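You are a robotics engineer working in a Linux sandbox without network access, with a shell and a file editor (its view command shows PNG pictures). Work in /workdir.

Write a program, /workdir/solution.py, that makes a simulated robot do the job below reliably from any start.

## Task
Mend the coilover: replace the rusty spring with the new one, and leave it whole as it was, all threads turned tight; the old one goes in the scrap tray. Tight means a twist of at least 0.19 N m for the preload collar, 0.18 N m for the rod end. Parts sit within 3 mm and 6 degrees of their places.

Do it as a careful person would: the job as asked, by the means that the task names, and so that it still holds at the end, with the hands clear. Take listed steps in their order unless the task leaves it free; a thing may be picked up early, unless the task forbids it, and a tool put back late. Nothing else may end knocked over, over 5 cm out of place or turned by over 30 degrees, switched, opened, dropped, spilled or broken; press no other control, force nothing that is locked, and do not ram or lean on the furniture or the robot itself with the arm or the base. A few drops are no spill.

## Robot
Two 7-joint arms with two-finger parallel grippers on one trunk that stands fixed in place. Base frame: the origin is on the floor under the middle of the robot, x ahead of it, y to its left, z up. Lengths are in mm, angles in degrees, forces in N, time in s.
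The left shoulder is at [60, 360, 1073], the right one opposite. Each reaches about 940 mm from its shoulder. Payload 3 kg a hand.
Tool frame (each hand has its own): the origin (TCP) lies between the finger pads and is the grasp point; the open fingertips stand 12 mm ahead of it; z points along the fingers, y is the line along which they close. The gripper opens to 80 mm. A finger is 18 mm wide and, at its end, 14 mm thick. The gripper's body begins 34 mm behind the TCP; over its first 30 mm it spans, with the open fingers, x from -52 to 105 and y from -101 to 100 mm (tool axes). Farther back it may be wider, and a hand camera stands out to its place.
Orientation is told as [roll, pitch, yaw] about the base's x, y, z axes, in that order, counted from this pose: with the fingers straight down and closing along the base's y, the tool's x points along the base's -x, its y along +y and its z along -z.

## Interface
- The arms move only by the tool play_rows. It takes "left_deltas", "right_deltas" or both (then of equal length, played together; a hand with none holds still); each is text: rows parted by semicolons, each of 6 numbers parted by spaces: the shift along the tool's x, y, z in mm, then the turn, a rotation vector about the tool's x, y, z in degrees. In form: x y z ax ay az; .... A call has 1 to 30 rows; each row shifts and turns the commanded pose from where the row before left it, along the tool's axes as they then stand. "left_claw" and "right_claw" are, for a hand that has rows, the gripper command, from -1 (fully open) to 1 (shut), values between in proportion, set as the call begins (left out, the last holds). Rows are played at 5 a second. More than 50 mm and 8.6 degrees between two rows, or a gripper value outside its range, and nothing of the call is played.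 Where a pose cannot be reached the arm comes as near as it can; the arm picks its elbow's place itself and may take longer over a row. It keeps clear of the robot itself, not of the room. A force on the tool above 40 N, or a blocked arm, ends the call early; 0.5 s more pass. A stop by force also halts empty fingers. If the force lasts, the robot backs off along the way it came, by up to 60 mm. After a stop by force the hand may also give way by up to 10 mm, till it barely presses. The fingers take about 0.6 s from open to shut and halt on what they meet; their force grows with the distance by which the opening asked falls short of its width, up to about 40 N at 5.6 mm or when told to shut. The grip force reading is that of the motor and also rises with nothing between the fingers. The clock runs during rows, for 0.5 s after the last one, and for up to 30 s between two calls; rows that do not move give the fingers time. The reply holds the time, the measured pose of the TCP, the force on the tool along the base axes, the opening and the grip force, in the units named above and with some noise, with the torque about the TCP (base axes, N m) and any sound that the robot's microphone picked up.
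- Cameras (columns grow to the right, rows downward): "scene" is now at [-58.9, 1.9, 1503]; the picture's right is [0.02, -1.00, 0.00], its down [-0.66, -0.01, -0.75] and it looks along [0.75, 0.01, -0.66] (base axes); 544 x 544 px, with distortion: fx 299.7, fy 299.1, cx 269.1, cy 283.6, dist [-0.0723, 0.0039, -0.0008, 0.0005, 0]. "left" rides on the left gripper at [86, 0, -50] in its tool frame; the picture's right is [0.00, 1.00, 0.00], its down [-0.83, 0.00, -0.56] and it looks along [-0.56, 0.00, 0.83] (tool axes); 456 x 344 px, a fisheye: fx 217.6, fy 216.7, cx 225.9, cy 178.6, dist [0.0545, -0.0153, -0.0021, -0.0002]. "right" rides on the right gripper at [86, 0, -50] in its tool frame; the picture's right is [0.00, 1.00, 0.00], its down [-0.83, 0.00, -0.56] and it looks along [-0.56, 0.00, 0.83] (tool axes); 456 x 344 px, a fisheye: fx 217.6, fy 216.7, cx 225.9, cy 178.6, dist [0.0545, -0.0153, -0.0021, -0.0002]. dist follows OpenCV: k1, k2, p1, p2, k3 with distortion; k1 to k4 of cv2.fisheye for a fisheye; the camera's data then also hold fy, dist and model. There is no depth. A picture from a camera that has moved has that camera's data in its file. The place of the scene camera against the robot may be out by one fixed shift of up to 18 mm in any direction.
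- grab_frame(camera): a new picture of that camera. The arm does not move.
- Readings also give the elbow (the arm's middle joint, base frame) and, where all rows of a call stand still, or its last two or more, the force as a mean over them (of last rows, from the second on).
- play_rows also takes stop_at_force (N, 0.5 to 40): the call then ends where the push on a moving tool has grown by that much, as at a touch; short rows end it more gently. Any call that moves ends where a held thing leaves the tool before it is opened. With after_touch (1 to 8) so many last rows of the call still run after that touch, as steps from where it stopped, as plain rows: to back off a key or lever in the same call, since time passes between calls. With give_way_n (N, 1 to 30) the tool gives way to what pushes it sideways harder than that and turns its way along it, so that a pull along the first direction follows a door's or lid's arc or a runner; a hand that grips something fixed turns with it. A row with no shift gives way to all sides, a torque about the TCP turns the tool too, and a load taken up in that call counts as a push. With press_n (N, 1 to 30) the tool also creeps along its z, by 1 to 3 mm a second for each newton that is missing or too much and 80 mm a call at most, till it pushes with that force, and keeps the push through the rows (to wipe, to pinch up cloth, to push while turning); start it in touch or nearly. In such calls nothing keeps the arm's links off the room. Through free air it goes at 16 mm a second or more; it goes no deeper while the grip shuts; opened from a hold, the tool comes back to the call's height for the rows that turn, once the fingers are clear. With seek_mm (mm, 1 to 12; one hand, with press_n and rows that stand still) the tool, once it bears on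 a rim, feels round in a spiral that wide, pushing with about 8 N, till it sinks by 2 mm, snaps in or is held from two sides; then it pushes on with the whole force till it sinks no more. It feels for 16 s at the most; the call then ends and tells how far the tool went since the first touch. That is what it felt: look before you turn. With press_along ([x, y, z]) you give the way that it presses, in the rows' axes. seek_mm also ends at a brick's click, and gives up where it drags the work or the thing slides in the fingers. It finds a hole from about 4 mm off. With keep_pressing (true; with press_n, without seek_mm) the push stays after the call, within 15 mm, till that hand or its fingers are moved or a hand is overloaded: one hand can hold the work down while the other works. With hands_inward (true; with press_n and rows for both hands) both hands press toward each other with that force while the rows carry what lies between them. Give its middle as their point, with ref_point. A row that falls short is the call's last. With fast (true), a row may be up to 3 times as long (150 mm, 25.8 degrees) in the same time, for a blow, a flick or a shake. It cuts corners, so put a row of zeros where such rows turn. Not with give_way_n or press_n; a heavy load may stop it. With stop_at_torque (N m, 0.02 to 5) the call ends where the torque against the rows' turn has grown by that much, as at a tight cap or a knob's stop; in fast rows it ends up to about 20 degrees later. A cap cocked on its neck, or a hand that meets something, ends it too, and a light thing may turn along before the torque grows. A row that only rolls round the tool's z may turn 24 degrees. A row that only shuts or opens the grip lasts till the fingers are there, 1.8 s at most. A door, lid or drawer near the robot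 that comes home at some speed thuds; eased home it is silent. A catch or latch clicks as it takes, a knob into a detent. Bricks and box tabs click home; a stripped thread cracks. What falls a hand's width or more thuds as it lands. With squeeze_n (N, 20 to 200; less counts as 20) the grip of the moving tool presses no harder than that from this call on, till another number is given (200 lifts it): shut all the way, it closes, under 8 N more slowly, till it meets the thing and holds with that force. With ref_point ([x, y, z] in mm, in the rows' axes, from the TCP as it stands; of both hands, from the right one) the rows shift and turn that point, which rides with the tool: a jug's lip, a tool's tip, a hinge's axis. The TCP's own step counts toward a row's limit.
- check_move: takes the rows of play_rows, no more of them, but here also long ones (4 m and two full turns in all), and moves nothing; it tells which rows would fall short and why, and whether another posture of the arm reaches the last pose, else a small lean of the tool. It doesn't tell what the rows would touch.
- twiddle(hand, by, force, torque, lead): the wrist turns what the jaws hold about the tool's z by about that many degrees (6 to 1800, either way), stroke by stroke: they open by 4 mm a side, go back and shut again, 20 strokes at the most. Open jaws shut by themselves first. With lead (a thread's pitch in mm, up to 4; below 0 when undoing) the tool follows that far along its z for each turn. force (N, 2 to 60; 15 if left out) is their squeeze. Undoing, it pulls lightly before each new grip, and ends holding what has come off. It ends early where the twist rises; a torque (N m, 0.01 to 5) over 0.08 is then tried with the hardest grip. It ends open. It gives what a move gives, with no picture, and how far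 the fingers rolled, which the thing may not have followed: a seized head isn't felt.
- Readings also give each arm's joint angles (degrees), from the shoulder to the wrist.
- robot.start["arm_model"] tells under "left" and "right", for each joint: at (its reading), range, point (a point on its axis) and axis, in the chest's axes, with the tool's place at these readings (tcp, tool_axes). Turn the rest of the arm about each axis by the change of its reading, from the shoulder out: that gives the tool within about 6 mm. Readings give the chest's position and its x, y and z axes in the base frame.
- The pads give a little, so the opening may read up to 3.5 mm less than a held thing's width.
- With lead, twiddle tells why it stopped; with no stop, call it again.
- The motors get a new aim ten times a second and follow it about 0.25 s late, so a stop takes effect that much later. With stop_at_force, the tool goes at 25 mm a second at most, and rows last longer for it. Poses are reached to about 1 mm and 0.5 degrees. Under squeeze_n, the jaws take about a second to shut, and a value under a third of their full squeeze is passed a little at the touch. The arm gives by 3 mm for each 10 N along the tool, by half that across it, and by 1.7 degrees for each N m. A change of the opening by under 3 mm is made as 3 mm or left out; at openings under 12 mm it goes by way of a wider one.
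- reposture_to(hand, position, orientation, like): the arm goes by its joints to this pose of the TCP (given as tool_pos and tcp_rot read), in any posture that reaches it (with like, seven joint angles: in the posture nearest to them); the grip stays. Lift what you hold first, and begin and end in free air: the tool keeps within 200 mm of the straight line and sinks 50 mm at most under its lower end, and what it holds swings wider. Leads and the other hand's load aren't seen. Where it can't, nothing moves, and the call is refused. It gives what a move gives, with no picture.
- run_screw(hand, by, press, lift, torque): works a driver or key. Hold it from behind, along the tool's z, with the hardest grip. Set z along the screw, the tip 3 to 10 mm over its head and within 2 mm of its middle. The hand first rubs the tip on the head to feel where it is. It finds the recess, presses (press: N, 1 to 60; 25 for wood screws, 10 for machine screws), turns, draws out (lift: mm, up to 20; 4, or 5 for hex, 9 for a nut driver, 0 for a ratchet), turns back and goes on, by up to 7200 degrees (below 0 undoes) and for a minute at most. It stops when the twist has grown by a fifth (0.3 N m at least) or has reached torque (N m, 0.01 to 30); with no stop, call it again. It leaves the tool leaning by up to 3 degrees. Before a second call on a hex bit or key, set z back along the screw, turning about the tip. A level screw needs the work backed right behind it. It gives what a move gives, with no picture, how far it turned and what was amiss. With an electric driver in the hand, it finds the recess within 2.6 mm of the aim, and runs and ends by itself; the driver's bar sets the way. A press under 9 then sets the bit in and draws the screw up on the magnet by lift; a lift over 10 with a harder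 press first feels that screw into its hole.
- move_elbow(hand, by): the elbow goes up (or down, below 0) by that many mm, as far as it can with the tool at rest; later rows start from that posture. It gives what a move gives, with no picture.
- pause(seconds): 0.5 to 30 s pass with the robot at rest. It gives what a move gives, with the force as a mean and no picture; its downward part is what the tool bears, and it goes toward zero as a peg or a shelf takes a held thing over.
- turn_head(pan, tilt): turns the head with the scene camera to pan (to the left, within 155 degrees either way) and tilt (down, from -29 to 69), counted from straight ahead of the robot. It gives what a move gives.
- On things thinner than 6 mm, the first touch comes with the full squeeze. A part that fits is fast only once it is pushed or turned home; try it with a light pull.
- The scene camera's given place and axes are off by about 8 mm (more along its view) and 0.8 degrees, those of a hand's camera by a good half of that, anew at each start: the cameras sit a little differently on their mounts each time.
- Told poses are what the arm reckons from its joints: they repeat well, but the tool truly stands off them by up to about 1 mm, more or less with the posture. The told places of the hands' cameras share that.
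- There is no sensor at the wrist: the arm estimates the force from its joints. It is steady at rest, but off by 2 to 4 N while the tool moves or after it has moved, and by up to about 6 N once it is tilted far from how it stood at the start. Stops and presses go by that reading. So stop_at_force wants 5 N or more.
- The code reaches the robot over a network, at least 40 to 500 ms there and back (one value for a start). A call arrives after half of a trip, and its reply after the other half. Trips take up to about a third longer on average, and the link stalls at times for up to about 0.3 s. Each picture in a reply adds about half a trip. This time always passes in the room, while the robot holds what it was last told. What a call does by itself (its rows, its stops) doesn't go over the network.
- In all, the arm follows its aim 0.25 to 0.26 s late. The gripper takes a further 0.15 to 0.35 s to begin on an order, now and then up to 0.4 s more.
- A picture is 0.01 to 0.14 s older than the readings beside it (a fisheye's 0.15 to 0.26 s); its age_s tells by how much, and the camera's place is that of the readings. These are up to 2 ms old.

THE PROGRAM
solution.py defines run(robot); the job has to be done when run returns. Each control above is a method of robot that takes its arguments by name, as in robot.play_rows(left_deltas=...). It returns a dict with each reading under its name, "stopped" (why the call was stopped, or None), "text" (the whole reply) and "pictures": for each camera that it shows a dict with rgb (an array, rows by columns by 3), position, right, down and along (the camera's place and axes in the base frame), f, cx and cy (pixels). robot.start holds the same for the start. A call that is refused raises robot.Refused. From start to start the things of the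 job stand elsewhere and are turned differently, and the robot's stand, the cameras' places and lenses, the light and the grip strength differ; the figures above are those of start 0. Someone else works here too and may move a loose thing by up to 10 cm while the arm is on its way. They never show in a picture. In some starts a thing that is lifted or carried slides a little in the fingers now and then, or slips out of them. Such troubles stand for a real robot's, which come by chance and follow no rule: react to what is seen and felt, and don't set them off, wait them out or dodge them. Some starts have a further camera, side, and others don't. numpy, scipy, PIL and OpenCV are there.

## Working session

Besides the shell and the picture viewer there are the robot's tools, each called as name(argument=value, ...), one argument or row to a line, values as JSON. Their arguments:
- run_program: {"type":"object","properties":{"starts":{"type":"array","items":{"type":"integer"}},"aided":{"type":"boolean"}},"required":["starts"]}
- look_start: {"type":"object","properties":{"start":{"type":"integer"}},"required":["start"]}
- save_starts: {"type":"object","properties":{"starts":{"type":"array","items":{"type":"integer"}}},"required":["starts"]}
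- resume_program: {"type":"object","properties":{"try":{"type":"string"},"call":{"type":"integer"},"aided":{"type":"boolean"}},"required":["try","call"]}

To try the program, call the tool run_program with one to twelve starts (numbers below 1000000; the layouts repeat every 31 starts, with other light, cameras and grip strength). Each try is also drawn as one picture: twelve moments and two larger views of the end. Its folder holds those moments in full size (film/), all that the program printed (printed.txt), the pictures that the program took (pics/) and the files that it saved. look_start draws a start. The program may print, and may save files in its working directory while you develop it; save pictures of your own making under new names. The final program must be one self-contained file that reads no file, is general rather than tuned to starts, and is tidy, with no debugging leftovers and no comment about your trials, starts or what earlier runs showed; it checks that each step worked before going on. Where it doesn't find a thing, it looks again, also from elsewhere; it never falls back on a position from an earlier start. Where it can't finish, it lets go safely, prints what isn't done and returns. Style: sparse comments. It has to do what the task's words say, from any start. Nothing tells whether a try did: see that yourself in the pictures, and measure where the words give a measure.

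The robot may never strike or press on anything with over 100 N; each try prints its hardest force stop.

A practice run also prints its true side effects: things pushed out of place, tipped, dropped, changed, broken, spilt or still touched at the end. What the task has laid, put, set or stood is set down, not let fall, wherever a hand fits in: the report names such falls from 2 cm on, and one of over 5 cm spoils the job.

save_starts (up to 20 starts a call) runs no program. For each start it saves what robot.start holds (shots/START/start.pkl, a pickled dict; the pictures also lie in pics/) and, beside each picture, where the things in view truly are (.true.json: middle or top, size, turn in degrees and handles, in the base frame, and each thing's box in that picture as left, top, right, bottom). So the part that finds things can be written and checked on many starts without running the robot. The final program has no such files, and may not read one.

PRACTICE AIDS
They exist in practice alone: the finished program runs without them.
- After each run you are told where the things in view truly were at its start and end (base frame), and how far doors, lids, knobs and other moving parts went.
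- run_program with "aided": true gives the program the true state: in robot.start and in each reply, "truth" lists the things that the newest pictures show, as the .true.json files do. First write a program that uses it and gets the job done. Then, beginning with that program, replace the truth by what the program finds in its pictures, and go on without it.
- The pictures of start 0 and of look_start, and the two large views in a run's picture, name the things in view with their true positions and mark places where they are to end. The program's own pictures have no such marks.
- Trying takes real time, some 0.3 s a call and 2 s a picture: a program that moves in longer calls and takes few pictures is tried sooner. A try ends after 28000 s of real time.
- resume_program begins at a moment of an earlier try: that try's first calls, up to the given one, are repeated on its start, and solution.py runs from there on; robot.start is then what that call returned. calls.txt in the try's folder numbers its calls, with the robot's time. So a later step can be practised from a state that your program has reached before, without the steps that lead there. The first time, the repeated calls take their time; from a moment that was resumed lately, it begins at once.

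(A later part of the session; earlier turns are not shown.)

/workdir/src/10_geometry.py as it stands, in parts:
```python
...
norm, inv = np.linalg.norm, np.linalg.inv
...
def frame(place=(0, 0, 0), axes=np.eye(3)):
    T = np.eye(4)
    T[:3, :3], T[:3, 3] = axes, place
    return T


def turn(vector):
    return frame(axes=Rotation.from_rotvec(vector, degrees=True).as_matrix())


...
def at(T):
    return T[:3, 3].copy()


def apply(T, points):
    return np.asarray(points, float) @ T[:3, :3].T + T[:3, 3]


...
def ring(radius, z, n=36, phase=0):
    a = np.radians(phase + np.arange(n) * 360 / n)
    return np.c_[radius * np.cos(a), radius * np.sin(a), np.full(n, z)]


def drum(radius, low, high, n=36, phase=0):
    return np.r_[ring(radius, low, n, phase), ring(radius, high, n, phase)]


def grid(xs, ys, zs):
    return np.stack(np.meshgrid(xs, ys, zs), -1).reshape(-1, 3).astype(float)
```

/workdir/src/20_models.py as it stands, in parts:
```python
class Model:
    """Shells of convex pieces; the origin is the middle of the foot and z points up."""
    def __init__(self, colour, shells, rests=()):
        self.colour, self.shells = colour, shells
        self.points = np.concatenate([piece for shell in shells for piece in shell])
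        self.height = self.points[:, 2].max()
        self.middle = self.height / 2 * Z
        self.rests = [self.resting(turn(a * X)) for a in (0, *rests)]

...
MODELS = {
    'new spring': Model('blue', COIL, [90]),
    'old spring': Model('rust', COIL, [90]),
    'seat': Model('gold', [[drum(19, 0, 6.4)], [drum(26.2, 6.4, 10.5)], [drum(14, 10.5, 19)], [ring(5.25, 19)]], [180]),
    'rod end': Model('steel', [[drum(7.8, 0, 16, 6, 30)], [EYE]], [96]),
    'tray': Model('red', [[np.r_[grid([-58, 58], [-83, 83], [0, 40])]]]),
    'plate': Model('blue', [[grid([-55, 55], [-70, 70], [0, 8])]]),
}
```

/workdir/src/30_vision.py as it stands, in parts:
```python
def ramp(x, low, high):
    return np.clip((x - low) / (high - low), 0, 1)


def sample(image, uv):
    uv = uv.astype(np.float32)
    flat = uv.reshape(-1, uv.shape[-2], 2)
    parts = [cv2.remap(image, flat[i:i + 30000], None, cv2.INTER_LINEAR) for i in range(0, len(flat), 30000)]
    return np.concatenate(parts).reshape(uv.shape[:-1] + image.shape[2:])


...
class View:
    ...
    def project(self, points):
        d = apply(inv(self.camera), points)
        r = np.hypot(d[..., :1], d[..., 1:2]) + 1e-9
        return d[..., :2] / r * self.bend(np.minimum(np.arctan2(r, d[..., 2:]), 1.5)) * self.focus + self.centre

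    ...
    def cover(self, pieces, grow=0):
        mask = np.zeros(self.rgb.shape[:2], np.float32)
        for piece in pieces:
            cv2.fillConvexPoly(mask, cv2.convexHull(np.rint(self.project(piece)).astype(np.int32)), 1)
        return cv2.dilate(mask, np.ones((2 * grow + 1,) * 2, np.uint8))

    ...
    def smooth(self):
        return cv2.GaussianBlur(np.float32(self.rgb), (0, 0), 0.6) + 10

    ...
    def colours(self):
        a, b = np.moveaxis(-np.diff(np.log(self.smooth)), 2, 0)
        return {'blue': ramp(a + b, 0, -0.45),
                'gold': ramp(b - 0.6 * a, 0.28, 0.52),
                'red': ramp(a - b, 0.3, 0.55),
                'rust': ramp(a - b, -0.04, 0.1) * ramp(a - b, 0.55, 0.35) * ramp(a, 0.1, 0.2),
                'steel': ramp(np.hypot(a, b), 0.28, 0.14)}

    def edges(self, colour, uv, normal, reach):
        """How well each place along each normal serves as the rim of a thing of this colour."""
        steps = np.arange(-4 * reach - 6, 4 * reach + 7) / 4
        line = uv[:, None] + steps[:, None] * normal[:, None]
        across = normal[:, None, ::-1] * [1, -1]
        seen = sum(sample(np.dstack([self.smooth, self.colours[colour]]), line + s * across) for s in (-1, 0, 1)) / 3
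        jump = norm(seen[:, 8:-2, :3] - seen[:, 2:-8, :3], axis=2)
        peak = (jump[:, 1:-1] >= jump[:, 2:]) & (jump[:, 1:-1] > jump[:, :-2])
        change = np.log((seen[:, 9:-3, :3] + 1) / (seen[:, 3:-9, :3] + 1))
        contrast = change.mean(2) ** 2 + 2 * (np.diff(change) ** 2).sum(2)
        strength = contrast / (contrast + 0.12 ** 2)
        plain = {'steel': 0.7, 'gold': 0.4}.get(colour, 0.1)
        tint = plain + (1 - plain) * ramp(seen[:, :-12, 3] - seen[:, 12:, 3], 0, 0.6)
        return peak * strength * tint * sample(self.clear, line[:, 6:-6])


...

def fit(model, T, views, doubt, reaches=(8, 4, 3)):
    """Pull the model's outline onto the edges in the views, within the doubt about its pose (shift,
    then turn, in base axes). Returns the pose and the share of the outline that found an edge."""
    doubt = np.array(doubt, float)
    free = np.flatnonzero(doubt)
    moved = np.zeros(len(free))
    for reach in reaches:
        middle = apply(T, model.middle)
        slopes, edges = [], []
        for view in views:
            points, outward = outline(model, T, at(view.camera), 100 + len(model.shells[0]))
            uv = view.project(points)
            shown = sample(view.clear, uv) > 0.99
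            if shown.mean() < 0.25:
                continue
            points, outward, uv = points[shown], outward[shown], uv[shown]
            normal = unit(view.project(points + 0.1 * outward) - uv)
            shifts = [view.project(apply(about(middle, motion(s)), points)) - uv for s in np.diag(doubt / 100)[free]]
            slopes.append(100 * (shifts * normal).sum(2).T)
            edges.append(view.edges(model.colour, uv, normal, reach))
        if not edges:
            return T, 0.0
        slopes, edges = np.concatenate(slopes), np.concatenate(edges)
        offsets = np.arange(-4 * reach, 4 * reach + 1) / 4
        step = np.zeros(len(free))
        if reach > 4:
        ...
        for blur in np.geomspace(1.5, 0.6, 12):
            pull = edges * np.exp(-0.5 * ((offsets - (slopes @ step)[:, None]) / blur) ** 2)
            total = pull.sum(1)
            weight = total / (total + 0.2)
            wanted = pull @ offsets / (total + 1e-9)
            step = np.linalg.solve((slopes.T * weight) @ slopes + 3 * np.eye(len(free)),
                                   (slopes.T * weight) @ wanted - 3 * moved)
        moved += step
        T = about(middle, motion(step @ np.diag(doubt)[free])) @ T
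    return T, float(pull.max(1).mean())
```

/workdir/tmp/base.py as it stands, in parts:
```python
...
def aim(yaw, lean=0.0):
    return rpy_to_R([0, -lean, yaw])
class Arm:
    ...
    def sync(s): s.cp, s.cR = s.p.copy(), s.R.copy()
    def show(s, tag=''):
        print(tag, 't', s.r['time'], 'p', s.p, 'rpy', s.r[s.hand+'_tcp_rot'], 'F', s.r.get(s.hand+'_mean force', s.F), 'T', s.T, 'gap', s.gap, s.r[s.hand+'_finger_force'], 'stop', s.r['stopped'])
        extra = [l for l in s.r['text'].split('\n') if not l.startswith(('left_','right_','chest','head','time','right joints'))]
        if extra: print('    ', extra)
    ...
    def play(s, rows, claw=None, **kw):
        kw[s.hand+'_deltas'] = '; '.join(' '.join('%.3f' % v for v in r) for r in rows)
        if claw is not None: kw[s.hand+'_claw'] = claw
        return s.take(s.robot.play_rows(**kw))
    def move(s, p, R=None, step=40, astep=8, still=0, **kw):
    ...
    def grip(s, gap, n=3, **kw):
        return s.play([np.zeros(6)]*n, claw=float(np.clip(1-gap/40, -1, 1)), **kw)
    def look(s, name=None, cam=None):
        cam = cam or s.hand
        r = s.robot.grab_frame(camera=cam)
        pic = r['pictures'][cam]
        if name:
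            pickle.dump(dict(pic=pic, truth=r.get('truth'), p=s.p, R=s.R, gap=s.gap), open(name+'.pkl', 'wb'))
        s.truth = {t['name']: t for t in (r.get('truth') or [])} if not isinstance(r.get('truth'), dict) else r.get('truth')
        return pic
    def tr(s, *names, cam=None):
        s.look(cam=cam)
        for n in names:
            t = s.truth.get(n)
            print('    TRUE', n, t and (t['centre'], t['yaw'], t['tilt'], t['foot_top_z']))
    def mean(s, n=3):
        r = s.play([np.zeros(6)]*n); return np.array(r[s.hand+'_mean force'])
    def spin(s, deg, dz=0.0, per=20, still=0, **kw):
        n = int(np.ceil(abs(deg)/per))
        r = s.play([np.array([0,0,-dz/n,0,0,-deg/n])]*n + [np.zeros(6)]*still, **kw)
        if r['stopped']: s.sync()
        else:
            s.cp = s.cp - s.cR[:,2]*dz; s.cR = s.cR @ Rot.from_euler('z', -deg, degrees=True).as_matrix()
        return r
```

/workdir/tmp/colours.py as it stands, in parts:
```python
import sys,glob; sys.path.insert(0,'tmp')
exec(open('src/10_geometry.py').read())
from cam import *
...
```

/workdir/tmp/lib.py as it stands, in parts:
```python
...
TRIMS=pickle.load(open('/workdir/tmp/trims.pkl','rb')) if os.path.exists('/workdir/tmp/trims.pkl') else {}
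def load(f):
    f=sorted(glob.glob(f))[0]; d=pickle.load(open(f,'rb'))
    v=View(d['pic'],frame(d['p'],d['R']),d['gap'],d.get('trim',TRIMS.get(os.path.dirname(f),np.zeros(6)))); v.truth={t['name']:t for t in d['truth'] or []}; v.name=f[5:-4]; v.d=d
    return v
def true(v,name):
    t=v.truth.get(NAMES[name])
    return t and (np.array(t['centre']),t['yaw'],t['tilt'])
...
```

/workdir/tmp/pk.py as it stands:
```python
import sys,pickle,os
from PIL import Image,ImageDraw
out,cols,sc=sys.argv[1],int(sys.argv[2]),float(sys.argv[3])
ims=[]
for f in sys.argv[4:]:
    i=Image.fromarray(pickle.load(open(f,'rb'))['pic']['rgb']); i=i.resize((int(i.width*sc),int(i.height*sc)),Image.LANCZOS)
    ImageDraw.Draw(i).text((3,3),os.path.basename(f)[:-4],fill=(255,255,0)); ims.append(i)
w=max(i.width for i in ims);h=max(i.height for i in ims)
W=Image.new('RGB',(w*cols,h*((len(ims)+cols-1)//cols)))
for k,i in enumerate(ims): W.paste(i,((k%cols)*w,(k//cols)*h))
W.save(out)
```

View /workdir/tmp/m.png

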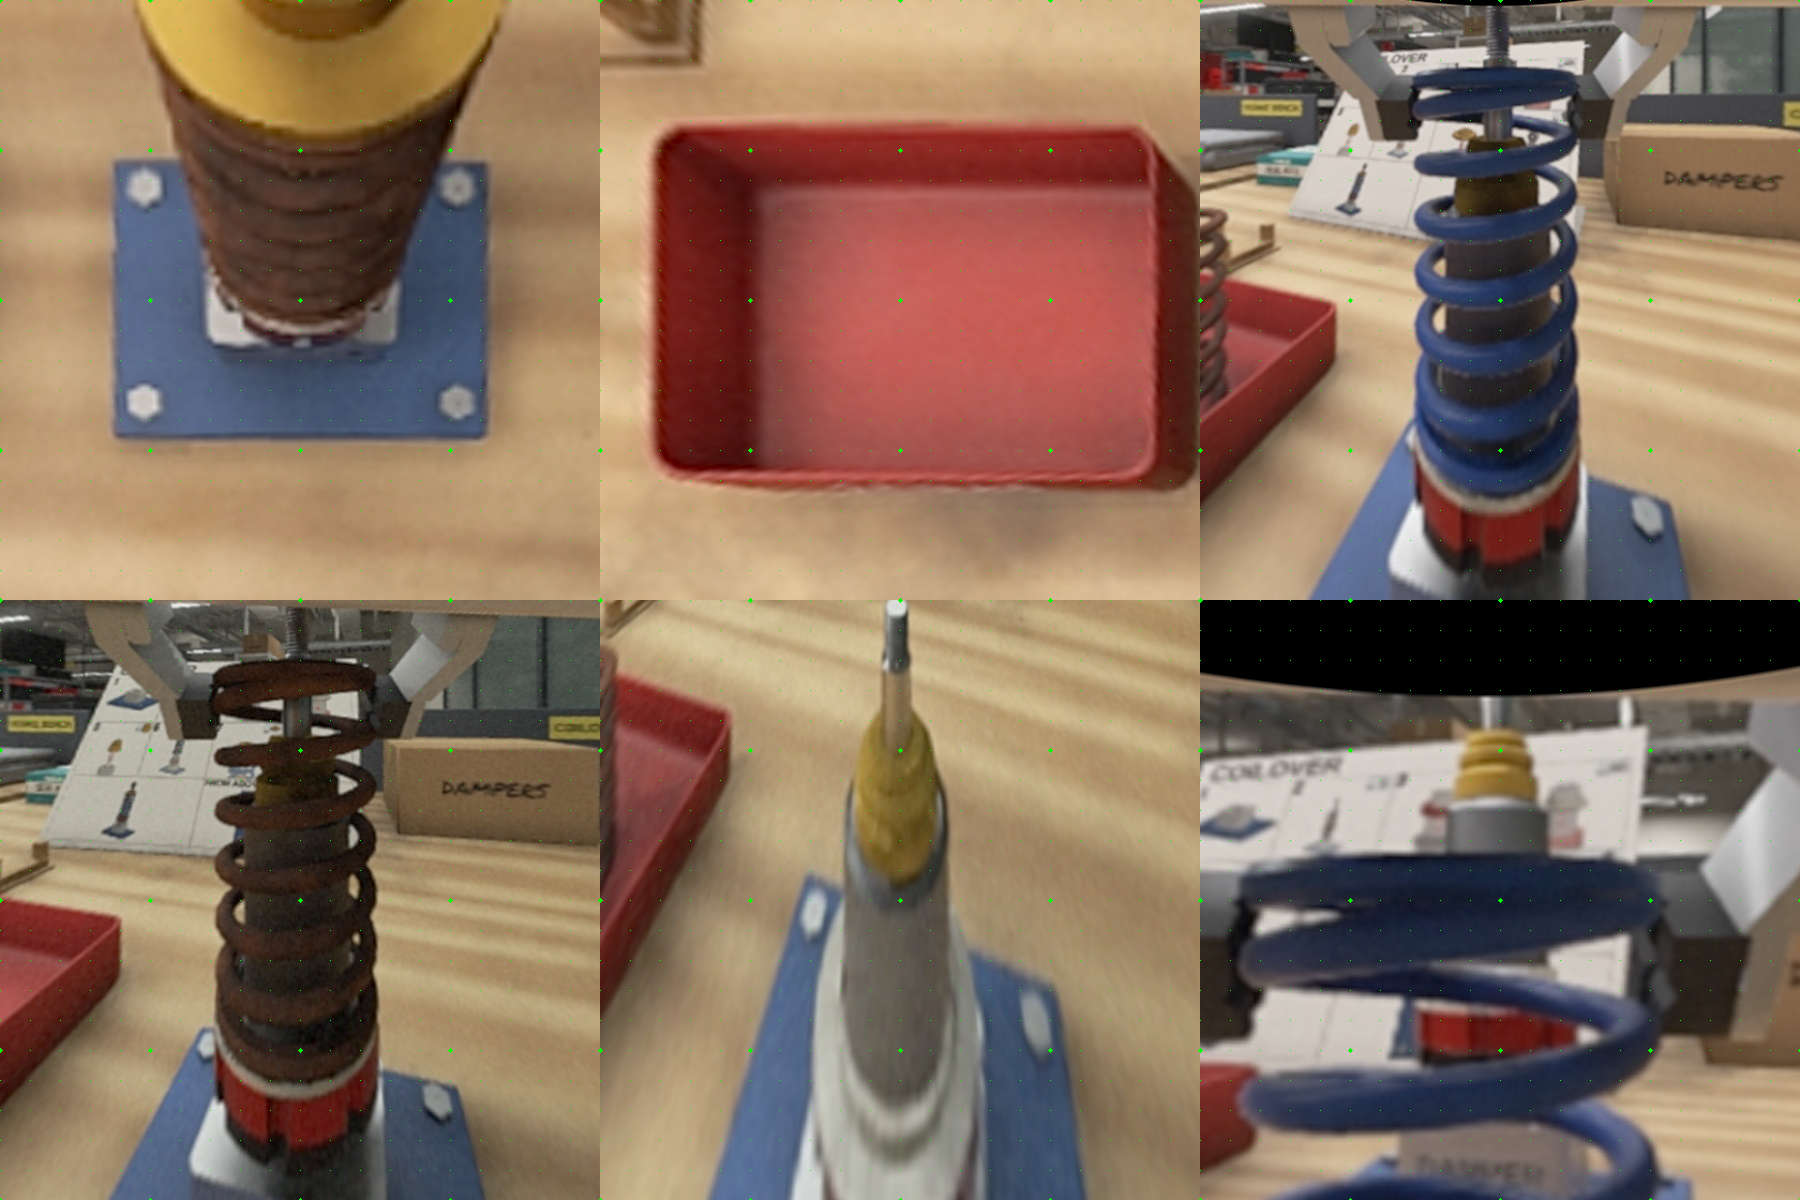

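```bash
cd /workdir
cat tmp/base.py > solution.py && cat >> solution.py <<'E'
Z=np.array([0,0,1.])
def run(robot):
    import sys
    sys.stdout=open('log.txt','w')
    a=Arm(robot,'right')
    T={t['name']:t for t in robot.start['truth']}
    c=np.array(T['damper']['centre'][:2]+[0.])
    for rows in ('0 0 50 0 0 0','0 0 50 0 0 0; -600 0 0 0 0 0','0 0 0 0 0 80; 0 0 0 0 0 80','0 400 0 0 0 0','0 0 200 0 60 0', '0 0 200 0 -60 0'):
        r=robot.check_move(right_deltas=rows); print(rows,'->',{k:v for k,v in r.items() if k!='pictures'})
    a.move([640,-430,800],aim(0,0),claw=1); a.show('free')
    for k in range(2): a.play([np.zeros(6)]); a.show('still')
    a.play([[0,0,10,0,0,0]]*4); a.show('down40')
    a.play([[0,0,2,0,0,0]]*6); a.show('down12')
    for k in range(3): a.play([np.zeros(6)]*2); a.show('still')
    a.play([[0,0,-1,0,0,0]]); a.show('up1')
    a.play([[0,0,-1,0,0,0]]); a.show('up1')
    a.play([[0,0,-10,0,0,0]]*5); a.show('up50')
    a.play([[0,0,5,0,0,0]]*12,stop_at_force=6); a.show('guard5')
    a.play([np.zeros(6)]*3); a.show('still')
    a.play([[0,0,-10,0,0,0]]); a.show('up10')
    a.play([[0,0,1,0,0,0]]*20,stop_at_force=6); a.show('guard1')
    a.play([np.zeros(6)]*3); a.show('still')
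    a.play([[0,0,-10,0,0,0]]); a.show('up10')
    a.sync(); a.move([640,-400,1000],claw=-1); a.spin(195,per=23)
    u=np.array([np.cos(np.radians(15)),np.sin(np.radians(15)),0])
    a.move(c-70*u+900*Z,aim(195,-80)); a.show('side'); a.move(c-70*u+807*Z,step=15,still=2); a.show('side'); a.look('01_side')
    a.move(c-4*u+807*Z,step=5,stop_at_force=8); a.show('at collar'); a.look('02_side')
    a.mean(); a.show('open'); a.grip(0,n=4); a.show('shut'); a.tr('preload collar','damper')
    for k in range(7):
        Q=Rot.from_euler('z',-1.5,degrees=True).as_matrix()
        a.move(c+Q@(a.cp-c),Q@a.cR,still=3); a.show('twist%d'%k); a.tr('preload collar','damper')
    a.grip(80,n=4); a.show('open'); a.move(c-70*u+810*Z,step=10)
E
python3 - <<'E'
import json
for s in range(16):
    T={t['name']:t for t in json.load(open('/workdir/shots/%d/pics/000_scene.true.json'%s))} if True else 0
    print(s,T['damper']['centre'],T.get('spring',{}).get('centre'))
E
```

```text
Traceback (most recent call last):
  File "<stdin>", line 3, in <module>
TypeError: string indices must be integers, not 'str'
```

run_program(
  starts=[10],
  aided=true,
)

```text
start 10: the program ran to its end; ended at 56 s after 49 calls; force stops 0; side effects: none; picture: runs/014_start10/film.png
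truly, at the start (base frame, mm): damper middle [808.0, -130.0, 850.0], turned -90.0 degrees; spring guide middle [808.0, -130.0, 822.0], turned -89.0 degrees; bump stop middle [808.0, -130.0, 893.0], turned -90.0 degrees; spring middle [827.0, -311.0, 793.0], turned -68.0 degrees; top spring seat middle [808.0, -130.0, 929.0], turned -90.0 degrees; preload collar middle [808.0, -130.0, 810.0], turned -90.0 degrees; rod end middle [808.0, -130.0, 960.0], turned -90.0 degrees; rusty spring middle [808.0, -130.0, 872.0], turned -90.0 degrees; scrap top [822.0, 85.0, 744.0], turned -90.0 degrees
truly, at the end (base frame, mm): damper middle [808.0, -130.0, 850.0], turned -90.0 degrees; spring guide middle [808.0, -130.0, 822.0], turned -112.0 degrees; bump stop middle [808.0, -130.0, 893.0], turned -90.0 degrees; spring middle [827.0, -311.0, 793.0], turned -68.0 degrees; top spring seat middle [808.0, -130.0, 929.0], turned -114.0 degrees; preload collar middle [808.0, -130.0, 810.0], turned -90.0 degrees; rod end middle [808.0, -130.0, 960.0], turned -90.0 degrees; rusty spring middle [808.0, -131.0, 872.0], turned -113.0 degrees; scrap top [822.0, 85.0, 744.0], turned -90.0 degrees; peg board middle [793.0, -420.0, 749.0], turned -90.0 degrees; scrap tray middle [822.0, 85.0, 760.0], turned -90.0 degrees
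```

```bash
cd /workdir && cut -c1-420 runs/014_start10/log.txt; python3 tmp/pk.py tmp/m.png 2 1.3 runs/014_start10/*.pkl
```

```text
0 0 50 0 0 0 -> {'stopped': None, 'text': 'every row is in reach', 'every row is in reach': '', 'truth': [{'name': 'damper', 'centre': [808.0, -130.0, 850.0], 'size': [54.0, 54.0, 196.0], 'yaw': -90.0, 'tilt': 0, 'foot_top_z': [752.0, 948.0]}, {'name': 'spring guide', 'centre': [808.0, -130.0, 822.0], 'size': [53.0, 53.0, 13.0], 'yaw': -89.0, 'tilt': 0, 'foot_top_z': [816.0, 829.0]}, {'name': 'bump stop', 'centre': [
0 0 50 0 0 0; -600 0 0 0 0 0 -> {'stopped': None, 'text': 'right hand would fall short: row 2 (row 2: the arm is stretched; short by 362.0 mm and 0.0 degrees; no clear posture reaches the last pose from here)', 'right hand would fall short': 'row 2 (row 2: the arm is stretched; short by 362.0 mm and 0.0 degrees; no clear posture reaches the last pose from here)', 'truth': [{'name': 'damper', 'centre': [808.0, -130.0,
0 0 0 0 0 80; 0 0 0 0 0 80 -> {'stopped': None, 'text': 'every row is in reach', 'every row is in reach': '', 'truth': [{'name': 'damper', 'centre': [808.0, -130.0, 850.0], 'size': [54.0, 54.0, 196.0], 'yaw': -90.0, 'tilt': 0, 'foot_top_z': [752.0, 948.0]}, {'name': 'spring guide', 'centre': [808.0, -130.0, 822.0], 'size': [53.0, 53.0, 13.0], 'yaw': -89.0, 'tilt': 0, 'foot_top_z': [816.0, 829.0]}, {'name': 'bump stop
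0 400 0 0 0 0 -> {'stopped': None, 'text': 'right hand would fall short: row 1 (row 1: joint 1 at its end (1 is at the shoulder); short by 55.0 mm and 0.0 degrees; no clear posture reaches the last pose from here)', 'right hand would fall short': 'row 1 (row 1: joint 1 at its end (1 is at the shoulder); short by 55.0 mm and 0.0 degrees; no clear posture reaches the last pose from here)', 'truth': [{'name': 'damper', 
0 0 200 0 60 0 -> {'stopped': None, 'text': 'every row is in reach', 'every row is in reach': '', 'truth': [{'name': 'damper', 'centre': [808.0, -130.0, 850.0], 'size': [54.0, 54.0, 196.0], 'yaw': -90.0, 'tilt': 0, 'foot_top_z': [752.0, 948.0]}, {'name': 'spring guide', 'centre': [808.0, -130.0, 822.0], 'size': [53.0, 53.0, 13.0], 'yaw': -89.0, 'tilt': 0, 'foot_top_z': [816.0, 829.0]}, {'name': 'bump stop', 'centre':
0 0 200 0 -60 0 -> {'stopped': None, 'text': 'every row is in reach', 'every row is in reach': '', 'truth': [{'name': 'damper', 'centre': [808.0, -130.0, 850.0], 'size': [54.0, 54.0, 196.0], 'yaw': -90.0, 'tilt': 0, 'foot_top_z': [752.0, 948.0]}, {'name': 'spring guide', 'centre': [808.0, -130.0, 822.0], 'size': [53.0, 53.0, 13.0], 'yaw': -89.0, 'tilt': 0, 'foot_top_z': [816.0, 829.0]}, {'name': 'bump stop', 'centre'
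free t 3.1 p [ 640.2 -430.   799.4] rpy [0.0, -0.1, 0.1] F [ 0.8 -0.7 -1.1] T [ 0.04  0.13 -0.04] gap 0.0 26.9 stop None
still t 3.9 p [ 640.2 -429.5  799.6] rpy [0.0, -0.1, 0.0] F [0.87, -0.33, -0.86] T [0.02 0.14 0.01] gap 0.0 27.5 stop None
still t 4.7 p [ 640.2 -429.5  799.7] rpy [0.0, -0.1, 0.0] F [0.87, -0.35, -0.89] T [0.03 0.14 0.  ] gap 0.0 27.5 stop None
down40 t 6.0 p [ 640.4 -429.5  760.1] rpy [0.0, -0.1, 0.0] F [-0.1  0.3 -0.5] T [-0.07  0.01 -0.02] gap 0.0 27.5 stop None
down12 t 7.8 p [ 640.5 -429.4  752.7] rpy [0.0, -0.1, 0.0] F [-5.6  0.9 10.1] T [-0.1   0.13 -0.05] gap 0.0 27.4 stop None
still t 8.8 p [ 640.5 -429.4  752.7] rpy [0.0, -0.1, 0.0] F [-5.52, 0.94, 10.24] T [-0.09  0.1  -0.06] gap 0.0 27.4 stop None
still t 9.8 p [ 640.5 -429.4  752.7] rpy [0.0, -0.1, 0.0] F [-5.56, 0.92, 10.25] T [-0.09  0.12 -0.06] gap 0.0 27.9 stop None
still t 10.7 p [ 640.5 -429.4  752.7] rpy [0.0, -0.1, 0.0] F [-5.57, 0.87, 10.25] T [-0.09  0.12 -0.06] gap 0.0 27.3 stop None
up1 t 11.5 p [ 640.5 -429.4  752.7] rpy [0.0, -0.1, 0.0] F [-4.7  0.7  8.1] T [-0.08  0.08 -0.07] gap 0.0 27.5 stop None
up1 t 12.3 p [ 640.5 -429.4  752.7] rpy [0.0, -0.1, 0.0] F [-3.7  0.7  5.8] T [-0.1   0.05 -0.06] gap 0.0 27.6 stop None
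up50 t 13.8 p [ 640.4 -429.1  799.8] rpy [0.0, -0.2, 0.1] F [ 0.3  0.1 -1.9] T [-0.02  0.16 -0.03] gap 0.0 27.5 stop None
guard5 t 16.7 p [ 640.4 -429.7  752.7] rpy [0.0, -0.1, 0.0] F [-0.7  0.5 -0.5] T [-0.04  0.04  0.  ] gap 0.0 27.3 stop stopped in row 11 (right hand): the force on the tool changed by as much as was asked; the commanded pose now lies on the row's line, as far along as the tool got
     ["stopped in row 11 (right hand): the force on the tool changed by as much as was asked; the commanded pose now lies on the row's line, as far along as the tool got"]
still t 17.9 p [ 640.4 -429.7  752.7] rpy [0.0, -0.1, 0.0] F [-0.52, 0.43, -0.26] T [-0.04  0.05  0.  ] gap 0.0 27.6 stop None
up10 t 18.6 p [ 640.  -429.7  762.4] rpy [0.0, -0.1, 0.1] F [-0.7  0.6 -1.5] T [-0.17  0.02 -0.05] gap 0.0 27.5 stop None
guard1 t 21.9 p [ 640.6 -429.7  752.4] rpy [0.0, -0.1, 0.0] F [-0.5  1.2 -0.6] T [-0.17  0.06 -0.08] gap 0.0 27.7 stop stopped in row 14 (right hand): the force on the tool changed by as much as was asked; the commanded pose now lies on the row's line, as far along as the tool got
     ["stopped in row 14 (right hand): the force on the tool changed by as much as was asked; the commanded pose now lies on the row's line, as far along as the tool got"]
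still t 23.1 p [ 640.7 -429.7  752.4] rpy [0.0, -0.1, 0.0] F [-0.45, 1.23, -0.54] T [-0.16  0.05 -0.08] gap 0.0 27.8 stop None
up10 t 23.8 p [ 640.  -429.6  762.1] rpy [0.0, -0.1, 0.1] F [ 0.1  1.4 -1.3] T [-0.11  0.04  0.02] gap 0.0 27.7 stop None
side t 32.6 p [ 726.5 -186.4  914.8] rpy [0.1, 67.7, -165.1] F [-1.5 -0.7 -2.1] T [0.04 0.24 0.14] gap 79.6 0.0 stop None
     ['right hand out of reach, approached as far as the arm can: row 9 (row 9: joint 5 at its end (1 is at the shoulder); short by 15.0 mm and 4.0 degrees)']
side t 33.4 p [ 726.4 -186.2  912.9] rpy [-0.1, 67.8, -165.3] F [-1.5 -0.3 -1.9] T [0.08 0.2  0.13] gap 79.6 0.0 stop None
     ['right hand out of reach, approached as far as the arm can: row 1 (row 1: joint 5 at its end (1 is at the shoulder); short by 11.0 mm and 0.0 degrees)']
at collar t 36.9 p [ 786.6 -170.2  897.4] rpy [0.5, 67.6, -164.6] F [-4.3 -1.4 -6.5] T [-0.01  0.09  0.22] gap 79.8 0.3 stop None
open t 38.1 p [ 786.6 -170.2  897.6] rpy [0.7, 67.6, -164.3] F [-4.08, -1.11, -6.28] T [-0.01  0.09  0.21] gap 79.8 0.5 stop None
shut t 40.3 p [ 785.8 -167.7  897.2] rpy [0.3, 67.7, -164.6] F [-5.63, 2.67, -6.77] T [0.   0.25 0.24] gap 0.0 25.5 stop None
    TRUE preload collar ([810.0, -134.0, 812.0], -90.0, 6, [802.0, 822.0])
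    TRUE damper ([812.0, -138.0, 851.0], -90.0, 6, [750.0, 953.0])
twist0 t 41.8 p [ 785.7 -167.9  897.2] rpy [0.3, 67.5, -165.7] F [-5.4, 2.87, -6.98] T [-0.01  0.31  0.2 ] gap 0.0 25.5 stop None
    TRUE preload collar ([810.0, -134.0, 812.0], -90.0, 6, [802.0, 822.0])
    TRUE damper ([812.0, -138.0, 851.0], -90.0, 6, [750.0, 953.0])
twist1 t 43.3 p [ 785.5 -167.8  897.3] rpy [1.9, 67.7, -165.8] F [-5.7, 2.32, -7.15] T [-0.02  0.3   0.16] gap 0.0 26.1 stop None
    TRUE preload collar ([810.0, -134.0, 812.0], -90.0, 6, [802.0, 822.0])
    TRUE damper ([812.0, -138.0, 851.0], -90.0, 6, [750.0, 953.0])
twist2 t 44.8 p [ 785.3 -167.6  897.5] rpy [2.7, 67.5, -166.7] F [-5.44, 1.47, -7.8] T [0.01 0.17 0.29] gap 0.0 25.6 stop None
    TRUE preload collar ([810.0, -134.0, 812.0], -90.0, 6, [802.0, 822.0])
    TRUE damper ([812.0, -138.0, 852.0], -90.0, 6, [750.0, 953.0])
twist3 t 46.2 p [ 785.1 -167.6  897.5] rpy [3.1, 67.4, -167.8] F [-5.49, 2.02, -7.59] T [-0.04  0.32  0.23] gap 0.0 25.3 stop None
    TRUE preload collar ([810.0, -134.0, 812.0], -90.0, 6, [802.0, 822.0])
    TRUE damper ([812.0, -138.0, 852.0], -90.0, 6, [750.0, 953.0])
twist4 t 47.7 p [ 785.4 -167.8  897.5] rpy [4.5, 67.6, -167.4] F [-7.17, 1.57, -7.24] T [0.02 0.3  0.27] gap 0.0 26.4 stop None
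    TRUE preload collar ([810.0, -134.0, 812.0], -90.0, 6, [802.0, 822.0])
    TRUE damper ([812.0, -138.0, 852.0], -90.0, 6, [750.0, 953.0])
twist5 t 49.3 p [ 785.5 -168.3  897.4] rpy [4.8, 67.7, -169.2] F [-5.99, 0.85, -6.41] T [-0.06  0.26  0.25] gap 0.0 26.0 stop None
    TRUE preload collar ([810.0, -134.0, 812.0], -90.0, 6, [802.0, 822.0])
    TRUE damper ([812.0, -137.0, 852.0], -90.0, 6, [750.0, 953.0])
twist6 t 50.8 p [ 786.  -168.6  897.6] rpy [6.6, 67.6, -169.0] F [-6.31, -1.0, -7.14] T [-0.14  0.26  0.22] gap 0.0 26.3 stop None
    TRUE preload collar ([810.0, -134.0, 812.0], -90.0, 6, [802.0, 821.0])
    TRUE damper ([812.0, -137.0, 852.0], -90.0, 6, [750.0, 953.0])
open t 53.7 p [ 782.9 -167.6  898.9] rpy [6.2, 67.6, -168.7] F [-6.16, -3.5, 0.44] T [0.22 0.18 0.45] gap 79.8 0.0 stop None
```

View /workdir/tmp/m.png

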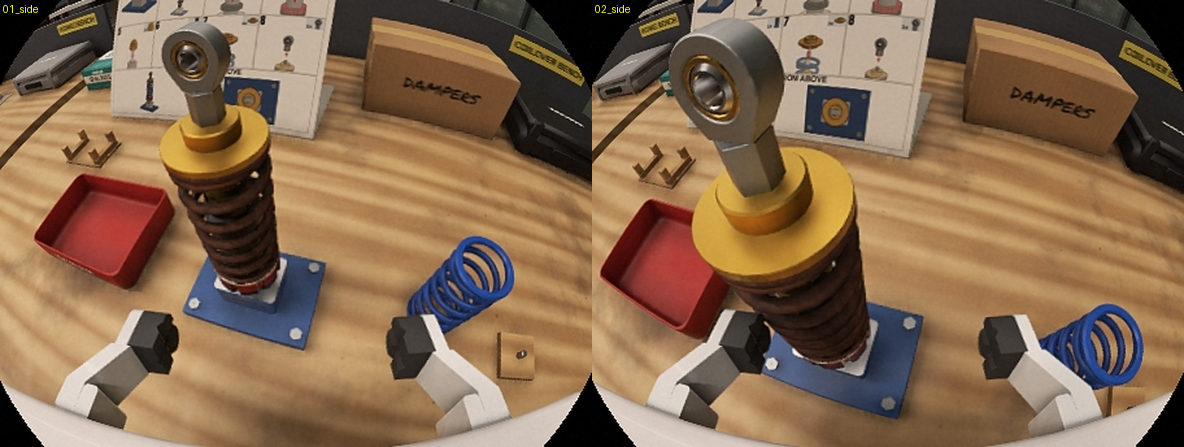

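```bash
cd /workdir
python3 - <<'E'
s=open('src/20_models.py').read()
s=s.replace("""    'tray': Model('red', [[np.r_[grid([-58, 58], [-83, 83], [0, 40])]]]),
    'plate': Model('blue', [[grid([-55, 55], [-70, 70], [0, 8])]]),
""","""    'rod': Model('steel', [[drum(4, 0, 9)]]),
    'tray': Model('red', [[fence(59, 84, [0, 20, 40])]]),
    'plate': Model('blue', [[fence(46, 62, [0, 6])]]),
""")
s=s.replace("""        self.rests = [""","""        ways = np.r_[ring(1, 0, 12), ring(1, 1, 12, 15), ring(1, -1, 12, 15), [Z, -Z]]
        self.hull = self.points[np.unique((self.points @ ways.T).argmax(0))]
        self.rests = [""")
open('src/20_models.py','w').write(s)
g=open('src/10_geometry.py').read()
g+='''def fence(x, y, zs):
    return np.r_[grid(np.linspace(-x, x, 21), [-y, y], zs), grid([-x, x], np.linspace(-y, y, 29), zs)]


'''
open('src/10_geometry.py','w').write(g)
s=open('src/30_vision.py').read()
s=s.replace('''def fit(model, T, views, doubt, reaches=(8, 4, 3)):
    """Pull the model's outline onto the edges in the views, within the doubt about its pose (shift,
    then turn, in base axes). Returns the pose and the share of the outline that found an edge."""
    doubt = np.array(doubt, float)
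    free = np.flatnonzero(doubt)
''','''def fit(model, T, views, shifts, turns=(), reaches=(8, 4, 3)):
    """Pull the model's outline onto the edges in the views, by steps of the order of these shift
    and turn vectors. Returns the pose and the share of the outline that found an edge."""
    free = np.array([[*s, 0, 0, 0] for s in shifts] + [[0, 0, 0, *t] for t in turns])
''').replace("np.diag(doubt / 100)[free]","free / 100").replace("step @ np.diag(doubt)[free]","step @ free")
s+='''def likeness(model, T, places, views, layers):
    """For the model shifted from T to each place: how much more of its colour lies within its
    outline than around it. layers holds, for each view, the weighted colour and the weight."""
    ways = ring(1, 0, 12)[:, :2]
    score = weight = 0
    for view, layer in zip(views, layers):
        uv = view.project(places[:, None] + apply(T, model.hull))
        rim = np.take_along_axis(uv, (uv @ ways.T).argmax(1)[..., None], 1)
        rim, around = (np.hstack([r, (r + np.roll(r, 1, 1)) / 2]) for r in (rim, rim + 4 * ways))
        middle = rim.mean(1, keepdims=True)
        within = sample(layer, np.hstack([middle + s * (rim - middle) for s in (0.4, 0.8)])).mean(1)
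        around = sample(layer, around).mean(1)
        score = score + within[:, 0] - within[:, 1] * (around[:, 0] + 0.03) / (around[:, 1] + 0.03)
        weight = weight + within[:, 1]
    return score / (weight + 0.3)


def search(model, poses, places, views, layers):
    """The likeliest of these poses shifted to these places, best first."""
    found = []
    for T in poses:
        middles = places + apply(T, model.middle)
        hint = sum(sample(cv2.blur(layer[..., 0], (15, 15)), view.project(middles)[:, None])[:, 0]
                   for view, layer in zip(views, layers))
        near = places[hint > 0.05]
        if len(near):
            score = likeness(model, T, near, views, layers)
            for _ in range(2):
                best = near[score.argmax()]
                found.append((score.max(), frame(best) @ T))
                score[norm(near - best, axis=1) < 40] = 0
    found.sort(key=lambda f: -f[0])
    return [T for score, T in found[:16] if score > max(0.1, 0.6 * found[0][0])]


'''
open('src/30_vision.py','w').write(s)
E
cat > tmp/t_track.py <<'E'
exec(open('tmp/lib.py').read())
rng=np.random.default_rng(1)
def layers(vs,colour,c):
    out=[]
    for v in vs:
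        hide=[drum(28,40,200)+c,fence(22,30,[0,50])+c]+([fence(46,62,[0,6])+c] if colour=='blue' else [])
        w=v.clear*(1-v.cover(hide,2)); out.append(np.dstack([w*v.colours[colour],w]))
    return out
for name,ks in (('rod end',['14','42','06_left_end','07_left_end','15','21']),('seat',['20','37','08_left_seat']),('new spring',['01','03','28','29','30']),('old spring',['27','28','36'])):
    m=MODELS[name]
    for k in ks:
        row=[]
        for r in sorted(glob.glob('runs/00[79]_start*'))+['runs/013_start13']:
            if not glob.glob(r+'/'+k+'*') or ('013' in r)!=(len(k)>2): continue
            TRIMS['runs/013_start13']=TRIMS['runs/009_start13']
            v=load(r+'/'+k+'*'); t=true(v,name)
            if not t or t[2]>3: continue
            T0=frame(t[0]-m.middle)@turn(t[1]*Z)
            if sample(v.clear,v.project(apply(T0,m.hull))).mean()<.6: continue
            c=np.array(load(r+'/03*').truth['damper']['centre'])*[1,1,0]+740*Z if '013' not in r else np.array([808,-180,740.])
            if norm((t[0]-c)[:2])<30: continue
            L=layers([v],m.colour,c)
            T,q=fit(m,frame([2,-2,0])@T0,[v],[3*X,3*Y],[8*Z]); lk=likeness(m,T,np.zeros((1,3)),[v],L)[0]
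            bad=[fit(m,frame(d)@T0,[v],[3*X,3*Y],[8*Z]) for d in np.r_[ring(20,0,4),ring(45,0,4,45)]]; b=max(bad,key=lambda x:x[1])
            row.append('%.2f/%.2f e%.1f (%.2f/%.2f)'%(q,lk,norm((at(T)-at(T0))[:2]),b[1],likeness(m,b[0],np.zeros((1,3)),[v],L)[0]))
        print(name,k,' | '.join(row))
E
OMP_NUM_THREADS=1 python3 tmp/t_track.py
```

```text
rod end 14 0.34/0.16 e1.0 (0.11/-0.09) | 0.53/0.32 e1.1 (0.15/-0.11) | 0.39/0.21 e1.1 (0.16/-0.09) | 0.49/0.31 e0.6 (0.29/0.21) | 0.49/0.34 e1.4 (0.14/-0.03) | 0.38/0.32 e1.2 (0.13/-0.10) | 0.51/0.34 e1.1 (0.25/0.40) | 0.53/0.32 e0.8 (0.15/-0.03)
rod end 42 0.42/0.16 e1.0 (0.11/-0.06) | 0.51/0.33 e1.2 (0.16/-0.12) | 0.39/0.23 e1.2 (0.14/-0.10) | 0.48/0.32 e0.9 (0.25/0.01) | 0.50/0.34 e1.1 (0.20/0.30) | 0.43/0.32 e1.5 (0.14/-0.10) | 0.48/0.34 e1.6 (0.20/0.37) | 0.54/0.32 e1.0 (0.15/-0.04)
rod end 06_left_end 0.51/0.34 e1.7 (0.26/0.42)
rod end 07_left_end 0.51/0.12 e1.5 (0.18/0.20)
rod end 15 0.57/0.46 e0.8 (0.35/0.42) | 0.60/0.21 e2.2 (0.23/-0.04) | 0.51/0.40 e2.1 (0.30/0.31) | 0.57/0.20 e1.1 (0.27/-0.02) | 0.56/0.30 e2.3 (0.33/0.24) | 0.52/0.31 e1.7 (0.26/0.25) | 0.55/0.35 e1.5 (0.35/0.29) | 0.55/0.20 e1.8 (0.23/-0.11)
rod end 21 0.48/0.41 e0.8 (0.47/0.40) | 0.59/0.23 e1.8 (0.23/-0.10) | 0.44/0.34 e2.2 (0.40/0.33) | 0.48/0.24 e2.3 (0.42/0.32) | 0.46/0.24 e2.5 (0.38/0.36) | 0.46/0.32 e2.4 (0.41/0.35) | 0.52/0.18 e2.0 (0.32/0.15)
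seat 20 0.44/0.70 e1.0 (0.08/0.14) | 0.44/0.71 e1.9 (0.09/0.13) | 0.37/0.71 e0.8 (0.07/0.13) | 0.41/0.71 e1.2 (0.08/0.19) | 0.41/0.71 e0.8 (0.07/0.09) | 0.38/0.70 e1.0 (0.08/0.11) | 0.38/0.71 e1.4 (0.06/0.11) | 0.33/0.69 e1.2 (0.08/0.26) | 0.41/0.70 e0.8 (0.06/0.12)
seat 37 0.43/0.69 e1.0 (0.08/0.08) | 0.44/0.70 e2.1 (0.10/0.23) | 0.42/0.72 e0.9 (0.07/0.13) | 0.44/0.69 e1.3 (0.08/0.22) | 0.39/0.71 e0.5 (0.07/0.12) | 0.36/0.70 e1.0 (0.08/0.13) | 0.36/0.71 e1.4 (0.07/0.14) | 0.34/0.70 e1.3 (0.08/0.12) | 0.38/0.70 e0.7 (0.08/0.12)
seat 08_left_seat 0.38/0.68 e1.4 (0.08/0.15)
new spring 01 0.40/0.63 e0.6 (0.15/0.66) | 0.54/0.55 e2.0 (0.35/0.31) | 0.40/0.69 e0.5 (0.15/0.27) | 0.53/0.52 e1.5 (0.31/0.38) | 0.40/0.54 e1.3 (0.38/0.54) | 0.41/0.60 e1.2 (0.21/0.46) | 0.46/0.75 e1.3 (0.44/0.75) | 0.48/0.50 e0.3 (0.25/0.50) | 0.50/0.56 e0.3 (0.47/0.55)
new spring 03 0.70/0.61 e0.6 (0.11/0.25) | 0.75/0.47 e1.0 (0.35/0.11) | 0.53/0.71 e1.1 (0.14/0.30) | 0.74/0.47 e1.5 (0.24/0.25) | 0.65/0.59 e1.1 (0.19/0.18) | 0.65/0.59 e1.9 (0.27/0.37) | 0.55/0.74 e0.3 (0.16/0.25) | 0.66/0.46 e0.5 (0.23/0.34)
new spring 28 0.75/0.45 e1.7 (0.33/0.23) | 0.80/0.46 e1.5 (0.23/0.28) | 0.69/0.60 e0.5 (0.18/0.26) | 0.65/0.55 e0.7 (0.27/0.33) | 0.72/0.52 e0.7 (0.25/0.38)
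new spring 29 0.41/0.56 e0.7 (0.13/0.21) | 0.47/0.56 e0.3 (0.17/0.42) | 0.74/0.43 e1.5 (0.29/0.22) | 0.63/0.48 e0.7 (0.18/0.29) | 0.68/0.47 e1.6 (0.24/0.21) | 0.57/0.43 e1.7 (0.22/0.34) | 0.66/0.48 e0.8 (0.22/0.22) | 0.65/0.47 e0.6 (0.19/0.38)
new spring 30 0.48/0.39 e0.7 (0.13/0.19) | 0.49/0.26 e0.7 (0.13/0.29) | 0.50/0.42 e0.4 (0.14/0.14) | 0.68/0.54 e1.0 (0.11/0.20) | 0.69/0.54 e0.2 (0.14/0.31) | 0.68/0.54 e2.0 (0.11/0.15) | 0.62/0.46 e1.3 (0.11/0.12) | 0.57/0.55 e0.8 (0.13/0.31) | 0.53/0.39 e1.6 (0.15/0.36)
old spring 27 0.58/0.41 e1.4 (0.08/0.31) | 0.51/0.40 e1.4 (0.10/0.31) | 0.49/0.32 e0.4 (0.09/0.23) | 0.60/0.49 e1.5 (0.09/0.25) | 0.50/0.36 e1.9 (0.10/0.19) | 0.58/0.34 e1.2 (0.07/0.37) | 0.51/0.56 e0.2 (0.08/0.16)
old spring 28 0.53/0.56 e1.5 (0.19/0.19) | 0.58/0.64 e0.9 (0.25/0.40) | 0.38/0.51 e1.3 (0.17/0.17) | 0.62/0.52 e1.5 (0.23/0.31) | 0.52/0.57 e1.2 (0.20/0.25) | 0.47/0.52 e1.1 (0.19/0.30) | 0.55/0.64 e1.6 (0.18/0.40)
old spring 36 0.51/0.58 e0.9 (0.19/0.49) | 0.56/0.61 e0.8 (0.26/0.47) | 0.37/0.47 e0.9 (0.18/0.43) | 0.57/0.59 e1.6 (0.22/0.47) | 0.49/0.61 e1.0 (0.18/0.34) | 0.47/0.50 e0.6 (0.18/0.47) | 0.54/0.69 e1.1 (0.18/0.17)
```

```bash
cd /workdir && python3 - <<'E'
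s=open('src/30_vision.py').read()
a=s.index("        a, b = np.moveaxis(-np.diff"); b=s.index("    def edges(")
s=s[:a]+'''        a, b = np.moveaxis(-np.diff(np.log(self.smooth)), 2, 0)
        light, vivid = self.smooth.mean(2), np.hypot(a, b)
        woody = (a > 0.05) & (b > 0.15) & (b - a > -0.02) & (b - 0.6 * a < 0.34)
        vivid = vivid / np.median(np.r_[vivid[woody], 0.35]).item()
        shade = light / (cv2.medianBlur(np.uint8(light - 10), 51) + np.float32(10))
        return {'blue': ramp(a + b, 0, -0.45),
                'gold': ramp(b - 0.6 * a, 0.28, 0.52),
                'red': ramp(a - b, 0.3, 0.55),
                'rust': ramp(a - b, -0.04, 0.1) * ramp(a - b, 0.55, 0.35) * ramp(a, 0.1, 0.2),
                'steel': np.maximum(ramp(vivid, 0.75, 0.45), ramp(shade, 0.8, 0.55) * ramp(abs(b - a - 0.05), 0.2, 0.1)),
                'wood': np.float32(woody & (light > 0.85 * cv2.medianBlur(light, 5)))}

'''+s[b:]
open('src/30_vision.py','w').write(s)
E
cat > tmp/t_maps.py <<'E'
exec(open('tmp/lib.py').read())
rows=[]
for f in ['runs/007_start0/14*','runs/013_start13/07*','runs/009_start11/15*','runs/009_start1/01*']:
    v=load(f); rows.append(np.vstack([v.rgb]+[np.dstack([np.uint8(255*v.colours[c]*v.clear)]*2+[np.uint8(255*v.colours[c]*v.clear+100*(1-v.clear))]) for c in ('steel','wood')]))
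Image.fromarray(np.hstack(rows)).save('tmp/m.png')
E
python3 tmp/t_maps.py
```

```text
(no output)
```

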